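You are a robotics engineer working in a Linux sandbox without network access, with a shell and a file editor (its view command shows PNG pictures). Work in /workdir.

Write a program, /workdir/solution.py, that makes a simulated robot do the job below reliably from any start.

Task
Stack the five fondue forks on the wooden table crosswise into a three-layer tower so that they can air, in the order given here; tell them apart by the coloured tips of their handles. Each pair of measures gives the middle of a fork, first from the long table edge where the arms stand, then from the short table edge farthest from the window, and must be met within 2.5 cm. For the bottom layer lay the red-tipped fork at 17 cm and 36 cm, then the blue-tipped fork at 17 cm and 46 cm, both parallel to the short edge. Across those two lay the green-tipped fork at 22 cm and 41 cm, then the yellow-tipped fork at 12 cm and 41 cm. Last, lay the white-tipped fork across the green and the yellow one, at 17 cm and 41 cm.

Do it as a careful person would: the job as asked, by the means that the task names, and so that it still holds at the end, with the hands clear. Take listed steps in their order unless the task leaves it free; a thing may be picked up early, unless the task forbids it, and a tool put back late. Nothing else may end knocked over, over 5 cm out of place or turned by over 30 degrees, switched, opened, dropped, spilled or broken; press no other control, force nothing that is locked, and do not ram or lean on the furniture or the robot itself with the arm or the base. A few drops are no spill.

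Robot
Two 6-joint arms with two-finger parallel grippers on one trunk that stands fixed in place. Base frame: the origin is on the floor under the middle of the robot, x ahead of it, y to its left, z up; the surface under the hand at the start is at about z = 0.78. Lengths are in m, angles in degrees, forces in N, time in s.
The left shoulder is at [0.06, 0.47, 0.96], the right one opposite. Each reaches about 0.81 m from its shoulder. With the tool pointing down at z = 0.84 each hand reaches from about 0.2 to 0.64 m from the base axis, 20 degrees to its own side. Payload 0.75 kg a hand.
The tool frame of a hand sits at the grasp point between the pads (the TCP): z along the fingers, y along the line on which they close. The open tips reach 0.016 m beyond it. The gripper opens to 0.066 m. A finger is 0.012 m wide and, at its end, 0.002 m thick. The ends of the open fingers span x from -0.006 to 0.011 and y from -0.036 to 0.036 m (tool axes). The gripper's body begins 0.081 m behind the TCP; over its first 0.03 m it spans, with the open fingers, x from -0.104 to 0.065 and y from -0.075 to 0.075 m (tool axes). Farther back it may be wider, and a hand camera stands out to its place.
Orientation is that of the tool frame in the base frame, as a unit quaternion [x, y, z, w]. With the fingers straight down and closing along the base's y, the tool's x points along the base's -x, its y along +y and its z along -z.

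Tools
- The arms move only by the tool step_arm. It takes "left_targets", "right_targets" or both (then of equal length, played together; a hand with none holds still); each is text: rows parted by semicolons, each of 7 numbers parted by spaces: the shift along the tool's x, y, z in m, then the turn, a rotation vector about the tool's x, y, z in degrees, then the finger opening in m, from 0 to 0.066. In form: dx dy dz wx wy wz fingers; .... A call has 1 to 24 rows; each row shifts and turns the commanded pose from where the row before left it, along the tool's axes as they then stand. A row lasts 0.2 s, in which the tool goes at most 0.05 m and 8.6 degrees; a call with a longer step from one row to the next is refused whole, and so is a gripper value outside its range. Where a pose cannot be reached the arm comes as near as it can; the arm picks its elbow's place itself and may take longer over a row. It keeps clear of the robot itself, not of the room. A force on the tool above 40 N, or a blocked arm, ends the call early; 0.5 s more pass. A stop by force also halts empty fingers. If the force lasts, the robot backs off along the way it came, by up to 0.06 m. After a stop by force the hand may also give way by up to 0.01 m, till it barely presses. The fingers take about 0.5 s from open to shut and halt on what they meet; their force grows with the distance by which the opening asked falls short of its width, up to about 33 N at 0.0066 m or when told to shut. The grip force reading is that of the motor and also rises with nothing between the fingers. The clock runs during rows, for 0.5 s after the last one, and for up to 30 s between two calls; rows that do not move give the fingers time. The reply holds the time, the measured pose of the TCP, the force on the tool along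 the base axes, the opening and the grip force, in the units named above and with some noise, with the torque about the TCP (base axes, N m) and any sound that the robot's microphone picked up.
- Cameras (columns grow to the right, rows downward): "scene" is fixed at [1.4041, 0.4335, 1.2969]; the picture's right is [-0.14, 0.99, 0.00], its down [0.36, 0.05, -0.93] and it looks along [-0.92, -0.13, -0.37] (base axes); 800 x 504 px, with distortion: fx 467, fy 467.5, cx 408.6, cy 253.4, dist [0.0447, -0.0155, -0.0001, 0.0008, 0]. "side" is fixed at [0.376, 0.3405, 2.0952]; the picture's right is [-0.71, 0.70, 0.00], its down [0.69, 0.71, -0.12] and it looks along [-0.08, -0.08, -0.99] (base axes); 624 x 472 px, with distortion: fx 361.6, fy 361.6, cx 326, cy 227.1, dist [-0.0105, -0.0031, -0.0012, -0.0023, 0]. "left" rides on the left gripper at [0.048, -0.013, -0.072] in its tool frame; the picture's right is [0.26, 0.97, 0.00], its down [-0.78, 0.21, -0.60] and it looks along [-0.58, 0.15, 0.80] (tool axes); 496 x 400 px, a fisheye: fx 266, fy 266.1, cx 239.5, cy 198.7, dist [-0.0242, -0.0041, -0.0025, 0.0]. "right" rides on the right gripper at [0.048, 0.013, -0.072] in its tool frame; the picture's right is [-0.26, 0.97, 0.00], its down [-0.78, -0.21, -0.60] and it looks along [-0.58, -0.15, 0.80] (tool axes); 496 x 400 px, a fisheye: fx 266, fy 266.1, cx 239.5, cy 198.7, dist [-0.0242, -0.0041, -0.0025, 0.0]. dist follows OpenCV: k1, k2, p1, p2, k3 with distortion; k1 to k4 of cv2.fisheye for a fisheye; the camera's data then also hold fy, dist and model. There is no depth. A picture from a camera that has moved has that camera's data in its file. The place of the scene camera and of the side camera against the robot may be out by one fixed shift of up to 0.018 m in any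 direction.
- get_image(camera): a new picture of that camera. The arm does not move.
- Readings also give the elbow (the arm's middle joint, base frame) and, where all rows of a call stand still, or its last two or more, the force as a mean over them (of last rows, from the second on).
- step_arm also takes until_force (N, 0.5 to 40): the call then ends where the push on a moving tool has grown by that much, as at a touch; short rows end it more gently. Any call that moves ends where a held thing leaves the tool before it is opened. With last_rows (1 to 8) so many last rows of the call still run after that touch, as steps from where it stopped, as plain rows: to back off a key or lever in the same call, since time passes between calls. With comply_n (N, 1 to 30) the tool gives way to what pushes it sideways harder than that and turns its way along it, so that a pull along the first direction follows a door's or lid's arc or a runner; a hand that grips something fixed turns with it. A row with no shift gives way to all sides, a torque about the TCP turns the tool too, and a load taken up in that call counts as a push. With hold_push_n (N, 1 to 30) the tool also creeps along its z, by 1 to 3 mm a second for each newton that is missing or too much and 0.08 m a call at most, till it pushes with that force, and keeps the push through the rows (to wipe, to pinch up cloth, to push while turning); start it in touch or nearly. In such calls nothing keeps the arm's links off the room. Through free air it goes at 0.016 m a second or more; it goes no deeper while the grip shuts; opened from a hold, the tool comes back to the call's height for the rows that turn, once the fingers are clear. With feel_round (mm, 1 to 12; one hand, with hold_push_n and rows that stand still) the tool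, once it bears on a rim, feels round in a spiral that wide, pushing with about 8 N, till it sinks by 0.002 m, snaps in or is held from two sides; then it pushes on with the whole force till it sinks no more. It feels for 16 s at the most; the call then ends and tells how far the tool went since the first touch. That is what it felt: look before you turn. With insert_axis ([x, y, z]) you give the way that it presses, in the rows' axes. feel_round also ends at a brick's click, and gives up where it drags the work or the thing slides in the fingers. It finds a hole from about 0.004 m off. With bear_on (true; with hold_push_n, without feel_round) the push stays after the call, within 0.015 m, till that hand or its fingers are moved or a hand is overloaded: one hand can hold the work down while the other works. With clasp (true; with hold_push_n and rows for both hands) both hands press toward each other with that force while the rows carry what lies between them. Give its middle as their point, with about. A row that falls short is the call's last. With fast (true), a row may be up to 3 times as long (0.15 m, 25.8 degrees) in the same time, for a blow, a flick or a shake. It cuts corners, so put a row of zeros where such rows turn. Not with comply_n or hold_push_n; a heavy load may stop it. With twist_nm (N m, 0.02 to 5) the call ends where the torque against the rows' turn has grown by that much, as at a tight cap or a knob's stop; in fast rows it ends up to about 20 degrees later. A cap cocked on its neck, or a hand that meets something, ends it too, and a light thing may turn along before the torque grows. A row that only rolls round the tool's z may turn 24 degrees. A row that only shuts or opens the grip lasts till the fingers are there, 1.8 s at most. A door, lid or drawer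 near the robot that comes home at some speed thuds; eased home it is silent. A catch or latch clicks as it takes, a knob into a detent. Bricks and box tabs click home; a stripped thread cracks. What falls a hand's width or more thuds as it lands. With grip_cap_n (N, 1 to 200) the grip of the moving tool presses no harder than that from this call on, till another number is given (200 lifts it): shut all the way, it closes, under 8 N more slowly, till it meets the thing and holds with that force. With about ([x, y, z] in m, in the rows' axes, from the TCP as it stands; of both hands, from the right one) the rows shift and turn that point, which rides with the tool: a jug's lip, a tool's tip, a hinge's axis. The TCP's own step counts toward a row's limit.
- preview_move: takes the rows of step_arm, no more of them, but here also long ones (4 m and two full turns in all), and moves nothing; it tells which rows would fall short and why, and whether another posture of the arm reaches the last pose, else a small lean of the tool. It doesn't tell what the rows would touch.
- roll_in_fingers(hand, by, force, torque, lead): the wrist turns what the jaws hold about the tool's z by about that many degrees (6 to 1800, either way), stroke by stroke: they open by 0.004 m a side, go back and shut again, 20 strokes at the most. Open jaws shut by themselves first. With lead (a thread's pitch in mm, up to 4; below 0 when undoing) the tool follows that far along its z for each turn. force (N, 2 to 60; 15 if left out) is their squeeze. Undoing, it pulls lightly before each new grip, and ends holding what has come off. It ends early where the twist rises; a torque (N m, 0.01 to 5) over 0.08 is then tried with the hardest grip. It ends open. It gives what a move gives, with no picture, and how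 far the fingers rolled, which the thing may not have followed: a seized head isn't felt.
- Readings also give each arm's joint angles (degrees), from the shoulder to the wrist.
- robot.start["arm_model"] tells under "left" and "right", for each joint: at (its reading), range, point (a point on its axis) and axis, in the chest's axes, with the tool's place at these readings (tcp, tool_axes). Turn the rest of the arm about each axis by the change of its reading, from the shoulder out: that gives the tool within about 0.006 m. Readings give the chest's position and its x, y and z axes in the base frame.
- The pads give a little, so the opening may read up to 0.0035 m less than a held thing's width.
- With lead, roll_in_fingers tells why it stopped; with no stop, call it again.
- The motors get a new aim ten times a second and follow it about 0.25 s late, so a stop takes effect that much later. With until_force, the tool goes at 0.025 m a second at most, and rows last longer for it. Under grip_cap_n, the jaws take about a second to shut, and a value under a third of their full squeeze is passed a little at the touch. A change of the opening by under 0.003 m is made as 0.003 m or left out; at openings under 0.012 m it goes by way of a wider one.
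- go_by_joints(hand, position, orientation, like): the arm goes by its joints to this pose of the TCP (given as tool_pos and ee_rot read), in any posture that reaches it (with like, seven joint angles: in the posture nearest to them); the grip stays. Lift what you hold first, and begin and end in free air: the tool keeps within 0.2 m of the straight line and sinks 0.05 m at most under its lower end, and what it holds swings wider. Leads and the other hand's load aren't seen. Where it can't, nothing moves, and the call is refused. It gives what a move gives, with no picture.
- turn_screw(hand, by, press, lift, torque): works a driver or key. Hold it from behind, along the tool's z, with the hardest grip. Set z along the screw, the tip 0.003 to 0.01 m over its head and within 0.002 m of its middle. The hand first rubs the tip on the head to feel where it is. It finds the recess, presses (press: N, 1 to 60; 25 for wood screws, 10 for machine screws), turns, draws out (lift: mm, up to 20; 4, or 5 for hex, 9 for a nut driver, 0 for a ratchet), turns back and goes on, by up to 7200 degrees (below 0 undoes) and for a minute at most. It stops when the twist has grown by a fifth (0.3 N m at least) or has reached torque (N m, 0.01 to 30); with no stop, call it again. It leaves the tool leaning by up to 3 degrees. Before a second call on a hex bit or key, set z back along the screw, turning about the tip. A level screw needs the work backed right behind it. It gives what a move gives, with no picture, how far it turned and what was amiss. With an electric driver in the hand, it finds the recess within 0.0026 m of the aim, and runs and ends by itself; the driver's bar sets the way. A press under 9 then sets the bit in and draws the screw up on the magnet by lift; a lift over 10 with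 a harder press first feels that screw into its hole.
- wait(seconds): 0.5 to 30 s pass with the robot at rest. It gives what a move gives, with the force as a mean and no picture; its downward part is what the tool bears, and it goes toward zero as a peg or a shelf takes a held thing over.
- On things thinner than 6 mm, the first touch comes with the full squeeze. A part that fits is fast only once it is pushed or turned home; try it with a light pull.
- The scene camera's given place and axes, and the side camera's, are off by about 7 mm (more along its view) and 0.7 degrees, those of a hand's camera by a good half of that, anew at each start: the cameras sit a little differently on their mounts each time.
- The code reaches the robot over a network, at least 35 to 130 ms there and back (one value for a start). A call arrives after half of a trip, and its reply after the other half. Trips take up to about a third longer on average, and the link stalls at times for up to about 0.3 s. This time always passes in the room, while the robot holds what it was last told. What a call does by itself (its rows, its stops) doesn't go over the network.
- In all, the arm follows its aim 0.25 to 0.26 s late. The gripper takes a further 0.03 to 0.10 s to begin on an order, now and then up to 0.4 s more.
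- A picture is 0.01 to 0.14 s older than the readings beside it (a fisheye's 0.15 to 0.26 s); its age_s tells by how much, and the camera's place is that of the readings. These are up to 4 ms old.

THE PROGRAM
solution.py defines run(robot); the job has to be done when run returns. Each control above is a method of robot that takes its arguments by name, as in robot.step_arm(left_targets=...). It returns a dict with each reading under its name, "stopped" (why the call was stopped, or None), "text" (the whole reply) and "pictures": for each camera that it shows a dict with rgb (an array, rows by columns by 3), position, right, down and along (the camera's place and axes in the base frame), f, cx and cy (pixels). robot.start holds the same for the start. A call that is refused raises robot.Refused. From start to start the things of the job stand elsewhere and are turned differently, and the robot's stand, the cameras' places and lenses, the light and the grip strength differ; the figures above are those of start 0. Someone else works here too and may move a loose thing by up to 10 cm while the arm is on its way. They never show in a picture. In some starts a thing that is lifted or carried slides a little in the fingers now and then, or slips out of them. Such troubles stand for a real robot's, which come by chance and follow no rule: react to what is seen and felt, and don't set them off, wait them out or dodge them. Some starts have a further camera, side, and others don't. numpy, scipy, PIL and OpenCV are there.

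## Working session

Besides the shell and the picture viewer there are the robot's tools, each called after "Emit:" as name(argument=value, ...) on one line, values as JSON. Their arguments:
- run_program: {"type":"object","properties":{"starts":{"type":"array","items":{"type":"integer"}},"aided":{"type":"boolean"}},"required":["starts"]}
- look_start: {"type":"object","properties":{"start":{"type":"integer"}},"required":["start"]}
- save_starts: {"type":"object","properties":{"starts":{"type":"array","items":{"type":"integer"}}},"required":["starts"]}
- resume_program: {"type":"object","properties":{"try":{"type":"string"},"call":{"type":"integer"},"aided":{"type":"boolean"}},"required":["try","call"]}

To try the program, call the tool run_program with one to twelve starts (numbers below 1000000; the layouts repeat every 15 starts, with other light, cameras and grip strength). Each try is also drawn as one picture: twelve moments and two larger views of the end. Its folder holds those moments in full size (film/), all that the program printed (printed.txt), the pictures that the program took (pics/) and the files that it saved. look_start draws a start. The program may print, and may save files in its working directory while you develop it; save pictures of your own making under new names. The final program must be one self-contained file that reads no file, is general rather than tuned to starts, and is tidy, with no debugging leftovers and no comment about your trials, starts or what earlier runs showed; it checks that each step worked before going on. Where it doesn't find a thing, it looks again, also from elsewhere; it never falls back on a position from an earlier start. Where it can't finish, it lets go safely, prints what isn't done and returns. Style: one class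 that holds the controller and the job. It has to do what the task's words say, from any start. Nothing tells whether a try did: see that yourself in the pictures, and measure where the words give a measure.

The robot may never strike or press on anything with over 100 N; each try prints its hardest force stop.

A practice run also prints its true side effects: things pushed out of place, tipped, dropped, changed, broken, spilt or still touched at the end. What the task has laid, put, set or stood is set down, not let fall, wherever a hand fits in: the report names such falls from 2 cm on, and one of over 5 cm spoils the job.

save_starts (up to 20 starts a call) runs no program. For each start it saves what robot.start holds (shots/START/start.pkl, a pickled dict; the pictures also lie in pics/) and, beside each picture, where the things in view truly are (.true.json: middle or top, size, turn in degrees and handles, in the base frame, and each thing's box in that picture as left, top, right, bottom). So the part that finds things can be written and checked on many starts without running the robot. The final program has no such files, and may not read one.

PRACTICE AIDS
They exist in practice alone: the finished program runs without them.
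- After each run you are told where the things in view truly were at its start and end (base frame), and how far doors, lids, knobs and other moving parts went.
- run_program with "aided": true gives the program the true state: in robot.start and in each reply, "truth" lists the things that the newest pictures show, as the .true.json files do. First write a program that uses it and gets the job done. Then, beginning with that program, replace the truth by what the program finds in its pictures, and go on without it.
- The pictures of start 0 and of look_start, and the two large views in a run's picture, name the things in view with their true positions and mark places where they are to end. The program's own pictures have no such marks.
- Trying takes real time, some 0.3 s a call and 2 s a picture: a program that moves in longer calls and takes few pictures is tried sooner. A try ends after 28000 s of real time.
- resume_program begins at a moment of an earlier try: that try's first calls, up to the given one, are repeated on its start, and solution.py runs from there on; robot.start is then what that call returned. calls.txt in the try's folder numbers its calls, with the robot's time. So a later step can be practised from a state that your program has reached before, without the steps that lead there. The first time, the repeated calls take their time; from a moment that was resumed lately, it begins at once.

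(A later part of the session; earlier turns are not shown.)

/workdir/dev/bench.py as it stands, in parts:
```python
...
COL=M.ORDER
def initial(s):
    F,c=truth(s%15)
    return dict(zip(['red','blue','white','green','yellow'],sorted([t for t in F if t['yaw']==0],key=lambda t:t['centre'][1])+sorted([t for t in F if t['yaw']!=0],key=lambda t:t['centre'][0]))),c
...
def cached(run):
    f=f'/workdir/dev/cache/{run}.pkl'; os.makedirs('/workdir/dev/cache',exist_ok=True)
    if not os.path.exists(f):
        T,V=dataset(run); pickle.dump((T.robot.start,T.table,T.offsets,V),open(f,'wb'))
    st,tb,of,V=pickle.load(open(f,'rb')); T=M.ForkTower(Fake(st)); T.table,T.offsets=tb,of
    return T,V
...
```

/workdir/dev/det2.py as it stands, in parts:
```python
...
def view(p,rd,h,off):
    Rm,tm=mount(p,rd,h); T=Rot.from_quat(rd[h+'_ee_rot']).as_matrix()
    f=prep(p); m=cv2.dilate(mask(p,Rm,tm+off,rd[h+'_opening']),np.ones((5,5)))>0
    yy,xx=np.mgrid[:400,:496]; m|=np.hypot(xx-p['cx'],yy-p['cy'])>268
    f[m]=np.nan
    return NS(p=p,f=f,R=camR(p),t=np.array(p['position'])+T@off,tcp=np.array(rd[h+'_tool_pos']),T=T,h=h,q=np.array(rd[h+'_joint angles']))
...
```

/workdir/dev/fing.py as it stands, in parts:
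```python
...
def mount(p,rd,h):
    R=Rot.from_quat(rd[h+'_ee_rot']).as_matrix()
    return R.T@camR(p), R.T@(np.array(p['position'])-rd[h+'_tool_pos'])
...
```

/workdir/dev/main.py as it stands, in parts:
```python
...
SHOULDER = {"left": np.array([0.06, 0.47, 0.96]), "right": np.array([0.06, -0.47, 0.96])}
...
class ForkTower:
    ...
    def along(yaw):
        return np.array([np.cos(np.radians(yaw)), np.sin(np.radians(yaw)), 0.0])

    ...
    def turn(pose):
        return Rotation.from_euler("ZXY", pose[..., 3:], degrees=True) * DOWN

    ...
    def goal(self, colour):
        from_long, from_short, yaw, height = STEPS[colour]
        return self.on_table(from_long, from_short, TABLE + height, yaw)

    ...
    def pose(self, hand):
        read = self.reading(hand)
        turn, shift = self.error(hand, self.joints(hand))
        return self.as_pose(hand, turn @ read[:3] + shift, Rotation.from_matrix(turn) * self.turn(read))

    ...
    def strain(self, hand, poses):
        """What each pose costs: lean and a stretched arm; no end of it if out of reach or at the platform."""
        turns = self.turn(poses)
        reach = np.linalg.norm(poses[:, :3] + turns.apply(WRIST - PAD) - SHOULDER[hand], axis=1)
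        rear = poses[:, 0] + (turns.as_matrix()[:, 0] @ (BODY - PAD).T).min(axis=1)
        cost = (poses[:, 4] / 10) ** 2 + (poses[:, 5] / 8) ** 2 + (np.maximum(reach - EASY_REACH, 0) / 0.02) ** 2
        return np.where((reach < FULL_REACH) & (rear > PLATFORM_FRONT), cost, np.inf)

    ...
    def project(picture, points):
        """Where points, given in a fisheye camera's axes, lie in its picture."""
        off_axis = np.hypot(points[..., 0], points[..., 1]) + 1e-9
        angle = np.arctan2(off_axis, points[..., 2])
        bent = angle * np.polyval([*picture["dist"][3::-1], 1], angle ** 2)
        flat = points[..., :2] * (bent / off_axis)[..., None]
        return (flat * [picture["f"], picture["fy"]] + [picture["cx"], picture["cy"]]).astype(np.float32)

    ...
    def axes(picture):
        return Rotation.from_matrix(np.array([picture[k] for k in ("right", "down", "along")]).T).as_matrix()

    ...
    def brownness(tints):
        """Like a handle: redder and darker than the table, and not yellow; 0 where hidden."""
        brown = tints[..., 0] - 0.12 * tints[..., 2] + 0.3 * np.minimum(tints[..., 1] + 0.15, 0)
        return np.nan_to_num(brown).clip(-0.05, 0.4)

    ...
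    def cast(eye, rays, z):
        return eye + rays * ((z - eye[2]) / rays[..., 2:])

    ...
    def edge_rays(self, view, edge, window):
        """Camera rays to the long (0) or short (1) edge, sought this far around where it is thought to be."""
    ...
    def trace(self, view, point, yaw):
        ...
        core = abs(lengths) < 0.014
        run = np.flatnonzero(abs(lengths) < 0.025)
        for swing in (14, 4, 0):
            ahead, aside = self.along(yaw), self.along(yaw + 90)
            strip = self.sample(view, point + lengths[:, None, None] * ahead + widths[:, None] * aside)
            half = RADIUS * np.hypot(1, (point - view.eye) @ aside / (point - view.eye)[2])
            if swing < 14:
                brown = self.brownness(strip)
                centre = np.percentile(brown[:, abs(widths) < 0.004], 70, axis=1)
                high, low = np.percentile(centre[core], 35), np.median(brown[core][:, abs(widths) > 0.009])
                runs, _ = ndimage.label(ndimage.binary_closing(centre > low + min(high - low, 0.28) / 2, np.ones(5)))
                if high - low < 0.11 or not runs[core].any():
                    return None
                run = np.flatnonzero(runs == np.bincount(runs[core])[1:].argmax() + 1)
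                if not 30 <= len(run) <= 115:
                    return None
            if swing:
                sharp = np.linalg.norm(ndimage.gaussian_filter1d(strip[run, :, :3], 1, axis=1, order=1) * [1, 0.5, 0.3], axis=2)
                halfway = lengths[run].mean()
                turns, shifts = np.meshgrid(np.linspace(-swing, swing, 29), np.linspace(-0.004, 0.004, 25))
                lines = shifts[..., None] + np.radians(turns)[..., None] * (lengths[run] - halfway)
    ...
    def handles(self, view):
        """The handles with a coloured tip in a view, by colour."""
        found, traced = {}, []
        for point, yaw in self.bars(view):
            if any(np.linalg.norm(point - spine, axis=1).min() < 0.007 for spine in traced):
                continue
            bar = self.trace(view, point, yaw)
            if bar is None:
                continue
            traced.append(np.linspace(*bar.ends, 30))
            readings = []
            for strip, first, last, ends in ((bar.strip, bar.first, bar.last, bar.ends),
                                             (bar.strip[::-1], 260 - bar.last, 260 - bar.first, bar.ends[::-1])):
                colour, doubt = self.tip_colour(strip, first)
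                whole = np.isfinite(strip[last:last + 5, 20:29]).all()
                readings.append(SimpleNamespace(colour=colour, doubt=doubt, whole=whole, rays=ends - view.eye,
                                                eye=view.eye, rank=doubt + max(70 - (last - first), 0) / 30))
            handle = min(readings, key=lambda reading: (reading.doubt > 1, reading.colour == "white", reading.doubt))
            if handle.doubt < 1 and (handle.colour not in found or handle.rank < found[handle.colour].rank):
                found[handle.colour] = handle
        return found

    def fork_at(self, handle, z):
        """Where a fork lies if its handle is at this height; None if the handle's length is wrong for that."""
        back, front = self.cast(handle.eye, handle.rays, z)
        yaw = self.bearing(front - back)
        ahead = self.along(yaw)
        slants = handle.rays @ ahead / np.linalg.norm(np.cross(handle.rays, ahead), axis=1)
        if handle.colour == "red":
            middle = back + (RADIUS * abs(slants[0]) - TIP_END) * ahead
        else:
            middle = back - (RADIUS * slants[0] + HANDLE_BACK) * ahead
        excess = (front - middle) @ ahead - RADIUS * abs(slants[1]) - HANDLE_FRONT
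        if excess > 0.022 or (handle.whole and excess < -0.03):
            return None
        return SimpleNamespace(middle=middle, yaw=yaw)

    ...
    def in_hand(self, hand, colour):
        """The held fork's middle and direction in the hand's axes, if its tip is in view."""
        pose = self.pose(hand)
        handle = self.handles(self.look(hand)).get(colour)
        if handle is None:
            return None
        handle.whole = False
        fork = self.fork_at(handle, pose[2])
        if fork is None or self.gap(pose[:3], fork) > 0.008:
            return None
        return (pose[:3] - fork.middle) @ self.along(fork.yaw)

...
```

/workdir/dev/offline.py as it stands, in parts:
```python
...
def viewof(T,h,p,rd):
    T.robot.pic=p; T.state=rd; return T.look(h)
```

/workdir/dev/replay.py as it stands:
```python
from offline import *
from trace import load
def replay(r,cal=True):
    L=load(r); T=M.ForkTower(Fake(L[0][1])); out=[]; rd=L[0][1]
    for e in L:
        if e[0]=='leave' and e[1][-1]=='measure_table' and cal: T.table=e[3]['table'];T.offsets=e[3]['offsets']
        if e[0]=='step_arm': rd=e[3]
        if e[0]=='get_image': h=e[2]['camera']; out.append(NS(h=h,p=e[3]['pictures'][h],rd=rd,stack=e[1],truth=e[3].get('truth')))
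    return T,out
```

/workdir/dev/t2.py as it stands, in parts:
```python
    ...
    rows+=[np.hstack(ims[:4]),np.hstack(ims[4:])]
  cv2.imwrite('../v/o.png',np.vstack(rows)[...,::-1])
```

View /workdir/v/o.png

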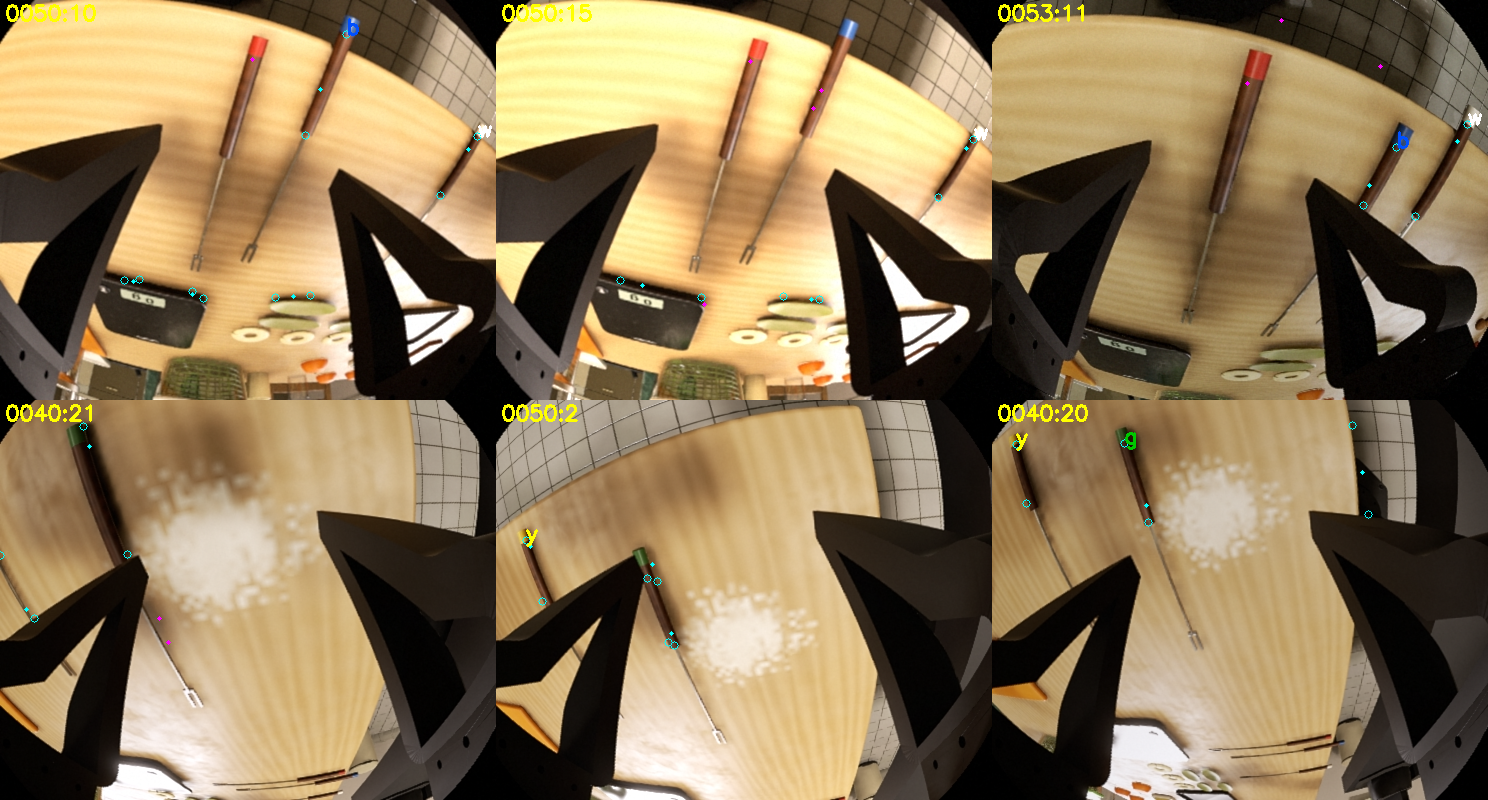

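```bash
cd /workdir/dev; python - <<'E'
s=open('main.py').read()
def rep(a,b):
    global s
    assert s.count(a)==1,(a,s.count(a)); s=s.replace(a,b)
rep('''                centre = np.percentile(brown[:, abs(widths) < 0.004], 70, axis=1)
                high, low = np.percentile(centre[core], 35), np.median(brown[core][:, abs(widths) > 0.009])
                runs, _ = ndimage.label(ndimage.binary_closing(centre > low + min(high - low, 0.28) / 2, np.ones(5)))
                if high - low < 0.11 or not runs[core].any():
                    return None''','''                ground = ndimage.median_filter(brown[:, abs(widths) > 0.009].mean(axis=1).clip(0), 31)
                relief = np.percentile(brown[:, abs(widths) < 0.004], 65, axis=1) - ground
                if np.median(relief[core]) < 0.08:
                    return None
                high = np.median(relief[(abs(lengths) < 0.04) & (relief > 0.06)])
                runs, _ = ndimage.label(ndimage.binary_closing(relief > high / 2, np.ones(5)))
                if not runs[core].any():
                    return None''')
rep("0.12 * tints[..., 2]","0.02 * tints[..., 2]")
open('main.py','w').write(s)
E
export OMP_NUM_THREADS=1; time python bench.py
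```

```text
0 0.14 found 60/65 p50 [2.3 0.9 0.3] p95 [6.7 4.  1.1] {'red': 3, 'blue': 0, 'green': 2, 'yellow': 0, 'white': 0}
0.14 0.22 found 206/209 p50 [2.2 1.3 0.3] p95 [7.3 6.1 1. ] {'red': 2, 'blue': 0, 'green': 1, 'yellow': 0, 'white': 0}
0.22 0.32 found 230/237 p50 [2.5 3.2 0.3] p95 [ 6.8 12.2  1. ] {'red': 5, 'blue': 1, 'green': 1, 'yellow': 0, 'white': 0}
0.32 0.45 found 103/110 p50 [1.7 5.1 0.4] p95 [ 5.9 16.8  1. ] {'red': 2, 'blue': 1, 'green': 1, 'yellow': 0, 'white': 3}
missed [('0043', 21, 'g'), ('0050', 16, 'r'), ('0050', 31, 'r'), ('0059', 11, 'r'), ('0059', 31, 'r'), ('0059', 61, 'r'), ('0059', 66, 'g'), ('0059', 68, 'g')]
wrong [('0059', 55, 'g', 1, np.float64(0.29), [-30, -13, 1])]
real	1m23.396s
user	2m10.806s
sys	0m0.594s
```

```bash
cd /workdir/dev; python show.py 0043:21 0050:16 0059:11 0059:31 0059:66 0059:55 | sed 's/, dtype=float32//g; s/array//g'
```

```text
0043:21 ['site2 0.83'] [ 0.36  -0.347  0.839 81.347  0.511 -3.197]
    [[0.532, -0.427], [0.531, -0.391]] 36 ('blue', 9.0, ([nan, nan, nan]), ([0.25]), ([0.24])) ('yellow', 1.8, ([-0.01,  0.05, -0.46]), ([0.23]), ([0.25]))
0050:16 ['advance', 'take'] [ 0.303  0.163  0.818 -1.68   0.06  -3.97 ]
    [[0.24, 0.213], [0.31, 0.212]] 70 ('blue', 0.2, ([-0.35,  0.64, -0.25]), ([0.22]), ([0.25])) ('blue', 9.0, ([nan, nan, nan]), ([0.25]), ([0.28]))
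    [[0.319, 0.162], [0.262, 0.162]] 57 ('yellow', 2.1, ([ 0.13,  0.19, -0.84]), ([0.16]), ([0.22])) ('red', 0.4, ([-0.05,  0.09,  0.06]), ([0.84]), ([0.27]))
0059:11 ['advance', 'take'] [ 0.318  0.186  0.817 -1.134  0.297 -3.853]
    [[0.336, 0.187], [0.277, 0.186]] 59 ('yellow', 2.1, ([ 0.09,  0.19, -0.75]), ([0.14]), ([0.14])) ('red', 0.0, ([-0.04,  0.11, -1.03]), ([0.73]), ([0.2]))
0059:31 ['advance', 'put', 'in_hand'] [ 0.406  0.067  0.839 -0.803  0.043  0.143]
    [[0.369, 0.075], [0.436, 0.075]] 67 ('blue', 0.7, ([-0.53,  0.78, -0.86]), ([0.3]), ([0.33])) ('blue', 9.0, ([nan, nan, nan]), ([nan]), ([0.37]))
    [[0.351, -0.041], [0.441, -0.043]] 90 ('blue', 9.0, ([nan, nan, nan]), ([0.79]), ([0.21])) ('blue', 2.1, ([-0.07,  0.22,  0.08]), ([0.16]), ([0.17]))
    [[0.364, 0.291], [0.394, 0.29]] 30 ('blue', 9.0, ([nan, nan, nan]), ([0.3]), ([0.27])) ('yellow', 1.8, ([ 0.  ,  0.05, -0.6 ]), ([0.3]), ([0.28]))
0059:66 ['advance', 'take'] [ 0.419  0.058  0.826 85.791 -0.071  0.285]
    [[0.341, 0.063], [0.419, 0.085]] 81 ('blue', 9.0, ([-0.48,  0.73, -0.41]), ([0.18]), ([nan])) ('yellow', 1.8, ([ 0.08,  0.09, -0.78]), ([0.25]), ([0.3]))
    [[0.341, -0.04], [0.416, 0.01]] 90 ('blue', 9.0, ([nan, nan, nan]), ([0.9]), ([0.24])) ('yellow', 1.9, ([-0.06,  0.09, -0.23]), ([0.18]), ([0.17]))
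    [[0.415, 0.029], [0.418, 0.071]] 42 ('green', 0.4, ([-0.49, -0.15, -0.02]), ([0.17]), ([0.2])) ('yellow', 2.0, ([ 0.13,  0.17, -1.11]), ([0.22]), ([0.19]))
0059:55 ['advance', 'take', 'search'] [  0.423   0.103   0.978 -69.642   0.714  13.704]
    [[0.377, 0.051], [0.438, 0.068]] 63 ('blue', 9.0, ([nan, nan, nan]), ([0.19]), ([0.19])) ('yellow', 1.8, ([ 0.  ,  0.08, -0.4 ]), ([0.19]), ([0.19]))
    [[0.43, -0.0], [0.435, 0.082]] 82 ('green', 0.3, ([-0.44, -0.19, -0.03]), ([0.19]), ([0.17])) ('yellow', 1.8, ([ 0.01,  0.05, -0.28]), ([0.16]), ([0.17]))
    [[0.639, 0.315], [0.642, 0.367]] 52 ('yellow', 1.6, ([ 0.05, -0.04, -0.2 ]), ([0.08]), ([0.09])) ('yellow', 2.0, ([-0.  ,  0.17, -0.33]), ([0.09]), ([0.09]))
```

View /workdir/v/o.png

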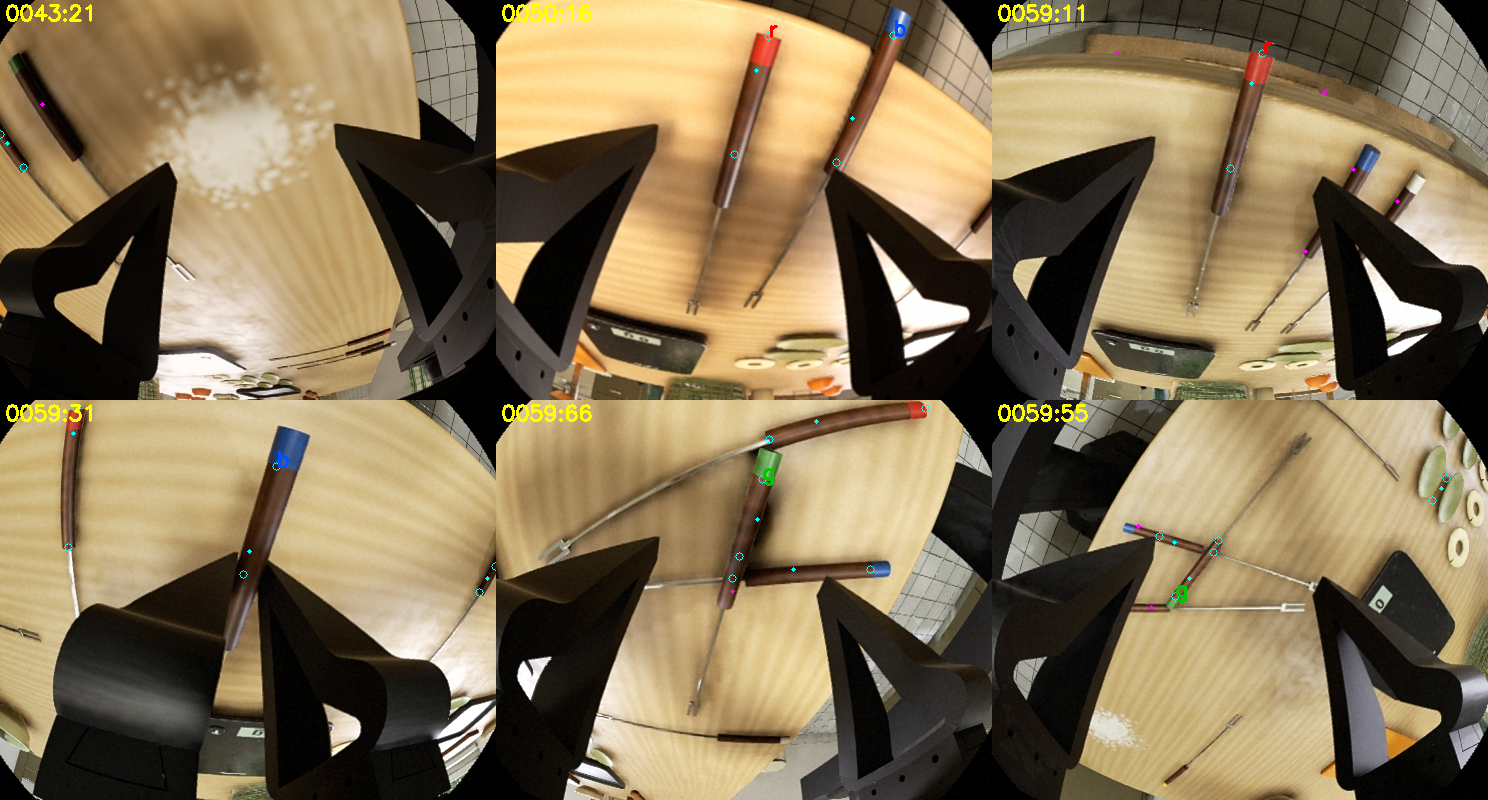

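```bash
cd /workdir/dev; cat > t6.py <<'E'
from bench import *
import itertools
from scipy import ndimage
T,V=cached('005_start9')
for hand in('left','right'):
    v=[v for v in V if v.h==hand and v.rd[hand+'_opening']>0.06][0]; view=viewof(T,v.h,v.p,v.rd)
    D=ndimage.distance_transform_edt(np.pad(np.isfinite(view.tints[...,0]),1))[1:-1,1:-1]; m=T.mount[hand]
    T.table=np.zeros(3)
    P=np.array([T.goal(c).middle+l*T.along(T.goal(c).yaw) for c in COL for l in(-0.13,-0.1,-0.06)])
    C=np.array(list(itertools.product(np.arange(0.08,0.3,0.02),np.arange(0.28,0.6,0.02),0.78+np.arange(0.08,0.24,0.02),np.arange(-30,121,15.),(-20,-10,0,10,20),(-10,0,10,20,30))))
    ok=np.ones(len(C),bool)
    cs=[(0.25,-0.45),(0.25,-0.4),(0.2,-0.45),(0.3,-0.4),(0.3,-0.45),(0.25,-0.5)]
    for c in cs: 
        W=C+[*c,0,0,0,0]; R=T.turn(W)
        ok&=np.isfinite(T.strain(hand,W))&(np.linalg.norm(W[:,:3]+R.apply(M.WRIST-M.PAD)-M.SHOULDER[hand],axis=1)<0.575)
    C=C[ok]; R=T.turn(C).as_matrix(); eye=C[:,:3]+R@(m.place-M.PAD); A=R@m.axes
    rays=P[None]-eye[:,None]; px=T.project(v.p,np.einsum('npi,nij->npj',rays,A))
    marg=ndimage.map_coordinates(D,[px[...,1],px[...,0]],order=0); d=np.linalg.norm(rays,axis=2); slant=np.hypot(rays[...,0],rays[...,1])/-rays[...,2]
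    mm=(marg/266*d).min(1); sc=np.minimum(mm,0.035)-0.05*d.max(1)-0.01*slant.max(1)-0.0001*(abs(C[:,4])+abs(C[:,5]))
    print(hand,len(C))
    for i in np.argsort(-sc)[:12]: print(C[i],'margin %.3f dmax %.2f slant %.2f'%(mm[i],d[i].max(),slant[i].max()))
E
python t6.py
```

```text
left 43507
[ 0.1   0.42  0.98 90.    0.   30.  ] margin 0.044 dmax 0.33 slant 0.61
[  0.12   0.42   1.   105.     0.    30.  ] margin 0.040 dmax 0.35 slant 0.54
[  0.14   0.42   0.98 120.    10.    30.  ] margin 0.036 dmax 0.33 slant 0.59
[ 0.1   0.42  1.   90.    0.   30.  ] margin 0.054 dmax 0.35 slant 0.57
[ 0.1   0.4   0.94 90.    0.   30.  ] margin 0.033 dmax 0.29 slant 0.64
[ 0.12  0.44  1.   90.    0.   30.  ] margin 0.040 dmax 0.36 slant 0.59
[ 0.1   0.44  0.98 75.    0.   30.  ] margin 0.040 dmax 0.34 slant 0.65
[ 0.1   0.44  1.   90.    0.   30.  ] margin 0.039 dmax 0.36 slant 0.62
[  0.14   0.44   1.   120.    10.    30.  ] margin 0.038 dmax 0.35 slant 0.61
[ 0.1   0.42  0.94 75.    0.   30.  ] margin 0.032 dmax 0.30 slant 0.69
[ 0.08  0.44  1.   90.    0.   30.  ] margin 0.035 dmax 0.37 slant 0.66
[ 0.1   0.46  1.   75.    0.   30.  ] margin 0.035 dmax 0.37 slant 0.67
right 23086
[ 0.08  0.34  0.92 90.   10.    0.  ] margin 0.035 dmax 0.28 slant 0.78
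[ 0.08  0.32  1.   90.    0.    0.  ] margin 0.036 dmax 0.35 slant 0.64
[ 0.1   0.32  1.    0.   10.   10.  ] margin 0.037 dmax 0.34 slant 0.51
[  0.1    0.34   0.98 -30.    10.    20.  ] margin 0.036 dmax 0.32 slant 0.52
[ 0.08  0.32  0.96 90.   10.    0.  ] margin 0.035 dmax 0.32 slant 0.73
[  0.1    0.32   0.92 105.    10.     0.  ] margin 0.038 dmax 0.29 slant 0.90
[  0.08   0.34   0.96  75.    10.   -10.  ] margin 0.036 dmax 0.31 slant 0.73
[  0.1    0.34   1.   -30.    10.    20.  ] margin 0.040 dmax 0.34 slant 0.49
[  0.08   0.34   0.98  75.    10.   -10.  ] margin 0.036 dmax 0.33 slant 0.68
[  0.08   0.32   1.   -15.    10.    10.  ] margin 0.036 dmax 0.35 slant 0.58
[  0.08   0.36   1.    60.    20.   -10.  ] margin 0.040 dmax 0.33 slant 0.58
[  0.08   0.34   1.    75.    10.   -10.  ] margin 0.035 dmax 0.34 slant 0.63
```

```bash
cd /workdir/dev; python - <<'E'
s=open('main.py').read()
def rep(a,b):
    global s
    assert s.count(a)==1,(a,s.count(a)); s=s.replace(a,b)
rep('''                whole = np.isfinite(strip[last:last + 5, 20:29]).all()
                readings.append(SimpleNamespace(colour=colour, doubt=doubt, whole=whole, rays=ends - view.eye,
                                                eye=view.eye, rank=doubt + max(70 - (last - first), 0) / 30))''','''                readings.append(SimpleNamespace(colour=colour, doubt=doubt, eye=view.eye, rays=ends - view.eye,
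                                                rank=doubt + max(70 - (last - first), 0) / 30))''')
rep('''        if excess > 0.022 or (handle.whole and excess < -0.03):
            return None
        return SimpleNamespace(middle=middle, yaw=yaw)''','''        return SimpleNamespace(middle=middle, yaw=yaw) if excess < 0.022 else None''')
rep("None if the handle's length is wrong for that","None if the handle is too long for that")
rep("        handle.whole = False\n","")
open('main.py','w').write(s)
E
cat > t7.py <<'E'
from bench import *
np.set_printoptions(precision=1,suppress=True,linewidth=200)
for run in sys.argv[1:]:
    T,V=cached(run); _,c=initial(int(run.split('start')[1])); print(run,'corner err',(T.table[:2]-c)*1000,'skew',T.table[2].round(2))
    est=T.table.copy(); ims=[]
    for k,v in enumerate(V[:13],1):
        view=viewof(T,v.h,v.p,v.rd); o=[]; im=v.p['rgb'].copy()
        for e in(0,1):
            r=T.edge_rays(view,e,0.05)
            if len(r):
                P=T.cast(view.eye,r@view.axes.T,0.78); i=P[:,1-e].argsort()[[0,len(P)//2,-1]]
                o.append('edge%d n%d at %s off %s'%(e,len(P),(P[i,1-e]*100).round(0),(P[i,e]-c[e])*1000))
                for u in T.project(v.p,r): cv2.circle(im,tuple(int(round(k)) for k in u),1,(255,0,0),-1)
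        for col,h in T.handles(view).items():
            f=T.fork_at(h,0.785); t=v.forks[col]
            if f: o.append('%s %s'%(col[0],((f.middle-0.1*T.along(f.yaw))-(t['centre']-0.1*T.along(t['yaw'])))[:2]*1000))
        print(k,v.h[0],(T.pose(v.h)*[100,100,100,1,1,1]).round(0),*o); ims.append(im)
cv2.imwrite('../v/o.png',np.vstack([np.hstack(ims[i:i+3]) for i in(3,6)])[...,::-1])
E
python t7.py 005_start0 005_start3 005_start9
```

```text
005_start0 corner err [-3.   0.4] skew -0.23
1 r [ 37. -43. 100.  91.   3.  18.] edge0 n94 at [-45.  -2.  16.] off [-2.5 -1.3 -1.1] edge1 n141 at [25. 53. 81.] off [ 0.3 -1.8 -3.9] g [-4.6 -3.6]
2 r [ 35. -38.  88.  91.   0.  11.] edge0 n38 at [-45. -37.  -5.] off [-1.  -2.7 -1.9] edge1 n86 at [25. 42. 59.] off [2.3 1.7 1. ] y [-6.2 -2.5]
3 r [ 38. -42.  86.   1.   0.   1.] edge1 n87 at [31. 48. 66.] off [-1.4 -2.1 -2.8] y [-4.3 -6.1]
4 r [ 41. -15. 100.  88.  -3.  11.] edge0 n38 at [-24. -17. -10.] off [-2.2 -2.9 -2.1]
5 r [34. -7. 87. 91. -1. -1.] edge0 n29 at [-12.  -6.  20.] off [-1.7 -1.9 -0.9]
6 l [ 37.  25. 100.   3.  -1.  20.] edge0 n153 at [-8. 24. 55.] off [-2.  -1.3  2.5] r [-4.4  3.1] b [-2.   3.3] w [-1.8  3.9]
7 l [33. 23. 87. 81. -2.  3.] edge0 n60 at [13. 35. 49.] off [-1.7  0.2  1.2] r [-4.8  4.2] b [-3.2  4.2] w [-3.5  7.3]
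8 l [ 41.  11. 100.  79.   0.  11.] edge0 n80 at [-6. 33. 55.] off [-1.9 -0.4  0.5] r [-5.7  5.9] w [-3.3 11.3]
9 l [34.  7. 87. 80. -1.  1.] edge0 n66 at [-2. 20. 34.] off [-0.8  0.6  0.2]
10 l [30. 16. 88. -0.  0. -3.] edge0 n70 at [12. 27. 43.] off [0.8 0.4 2.5] b [-2.5  4. ] r [-4.4  3.7] w [0.2 7.8]
11 l [36. 20. 98. -0.  0. 15.] edge0 n150 at [-8. 23. 55.] off [-1.   0.2  2.5] r [-4.1  3.1] b [-1.7  3.5] w [-0.7  5.2]
12 l [30. 16. 88. -0. -0. -3.] edge0 n67 at [13. 27. 42.] off [0.8 0.4 2.5] b [-2.2  3.9] r [-4.4  3.7] w [-0.1  7.7]
13 l [31. 16. 82. -2. -0. -5.] edge0 n34 at [17. 25. 31.] off [-0.   0.3  1. ] b [-3.1  3.7] r [-5.   2.7]
005_start3 corner err [5.9 1. ] skew 0.11
1 r [ 37. -41.  99.  84.   0.  11.] edge0 n95 at [-50.  -3.  16.] off [5.9 5.5 3.6] edge1 n125 at [26. 51. 76.] off [ 1.  1. -1.] y [ 5.5 -1.9] g [ 4.4 -1.7]
2 r [ 36. -45.  87.  88.  -0.   8.] edge0 n37 at [-50. -43. -13.] off [6.9 5.8 6.2] edge1 n96 at [26. 45. 64.] off [2.  1.9 4.7] y [ 6.6 -0.9]
3 r [ 39. -48.  86.  -0.   1.   0.] edge1 n91 at [31. 49. 67.] off [0.6 1.4 1.8] g [ 3.4 -1.1] y [ 4.1 -1.1]
4 r [ 41. -20. 100.  92.   2.   9.] edge0 n91 at [-31.  11.  32.] off [5.5 5.2 3.8]
5 r [ 35. -12.  87.  89.   0.   0.] edge0 n45 at [-17.  -8.  18.] off [5.7 5.1 3.5] r [-2.2  6.6]
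6 l [ 39.  20. 100.   3.   1.  20.] edge0 n155 at [-13.  18.  50.] off [6.7 4.5 4.9] b [ 1.  -0.4] w [ 2.5 -0.8]
7 l [35. 18. 87. 80. -0.  2.] edge0 n64 at [ 7. 20. 43.] off [4.3 4.  3. ] r [-3.  -0.1] b [ 0.  -0.7]
8 l [ 41.   6. 101.  80.   0.  10.] edge0 n113 at [-11.  11.  50.] off [5.1 5.2 4.4] r [-2.8 -1. ]
9 l [35.  2. 87. 80. -1.  0.] edge0 n65 at [-8.  5. 30.] off [5.1 5.3 5.3] b [-0.1 -0.9] w [ 1.2 -1.9]
10 l [30. 12. 88.  0.  1.  0.] edge0 n119 at [-6. 17. 42.] off [2.5 2.1 2.6] w [-0.2 -0.2] r [-1.6  0.4] b [-0.5  0.4]
11 l [30. 12. 82. -1. -0. -0.] edge0 n75 at [-1. 14. 30.] off [2.9 2.1 2.3] w [-1.4  0.3] b [-1.5  0.5] r [-1.8  0.6]
12 l [ 42.  10.  98. -69.   1.  14.] edge0 n58 at [-6.  6. 17.] off [4.5 7.3 9.6] r [-1.3  1.9]
13 l [30. 12. 87.  1.  0.  1.] edge0 n118 at [-7. 17. 42.] off [3.5 2.1 3.1] w [-0.  -0.1] r [-1.7  0.3] b [-0.4  0.2]
005_start9 corner err [0.6 2.9] skew -0.27
1 r [ 37. -42.  99.  87.   2.  13.] edge0 n142 at [-40. -11.  17.] off [0.7 1.  4.8] edge1 n76 at [31. 61. 89.] off [-1.2 -0.1 -1.8]
2 r [ 40. -35.  87.  89.   1.   9.] edge0 n34 at [-40. -33.  -3.] off [2.7 1.  2.9] edge1 n87 at [30. 47. 65.] off [5.4 3.6 4.3] g [-1.8  0.5]
3 r [ 44. -37.  86.   0.   0.   1.] edge1 n92 at [36. 54. 72.] off [ 1.6  0.8 -1.1] g [-2.4 -2.1]
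4 r [ 46. -13.  99.  82.   0.   9.] edge0 n43 at [-20. -12.  -4.] off [2.1 1.4 2.3] edge1 n11 at [65. 67. 70.] off [5.3 5.7 5.5]
5 r [41. -3. 85. 80.  1. -1.] edge0 n24 at [-6. -2.  3.] off [2.2 2.4 2.1]
6 l [ 43.  30. 101.   0.  -2.  21.] edge0 n164 at [-6. 28. 60.] off [3.7 2.3 3.3] b [-0.7 -8.4] w [-0.4 -9.2]
7 l [40. 28. 86. 81.  0.  1.] edge0 n65 at [19. 42. 54.] off [4.4 4.9 5. ] r [-1.2 -5.3] w [-1.4 -5.1] b [-0.6 -5.1]
8 l [ 46.  16. 101.  80.   0.  11.] edge0 n113 at [-0. 24. 60.] off [4.5 5.6 7.3] r [-1.  -9.1]
9 l [40. 12. 87. 80. -0.  0.] edge0 n70 at [ 2. 16. 39.] off [0.6 2.8 3.8] b [ -2.7 -10. ] w [ -2.1 -12.5]
10 l [32. 19. 88.  4.  1. -3.] edge0 n80 at [ 0. 17. 34.] off [ -5.5 -10.2 -12.4] r [-8. -7.] w [-8.  -8.6] b [-6.5 -7.2]
11 l [32. 19. 82. -1.  0. -4.] edge0 n52 at [11. 21. 31.] off [-19.5 -21.  -22.6] r [-6.9 -4.7]
12 l [36. 20. 98. -1. -1. 15.] edge0 n188 at [-16.  23.  60.] off [ 2.8 -1.4 -3.7] r [ -8.5 -10.1] b [ -3.3 -10. ] w [ -4.9 -10.7]
13 l [31. 18. 88.  1.  1. -3.] edge0 n70 at [ 8. 23. 36.] off [-14.6 -16.4 -18.3] r [-7.7 -6.8] w [-8.3 -8.4] b [-7.8 -7.2]
```

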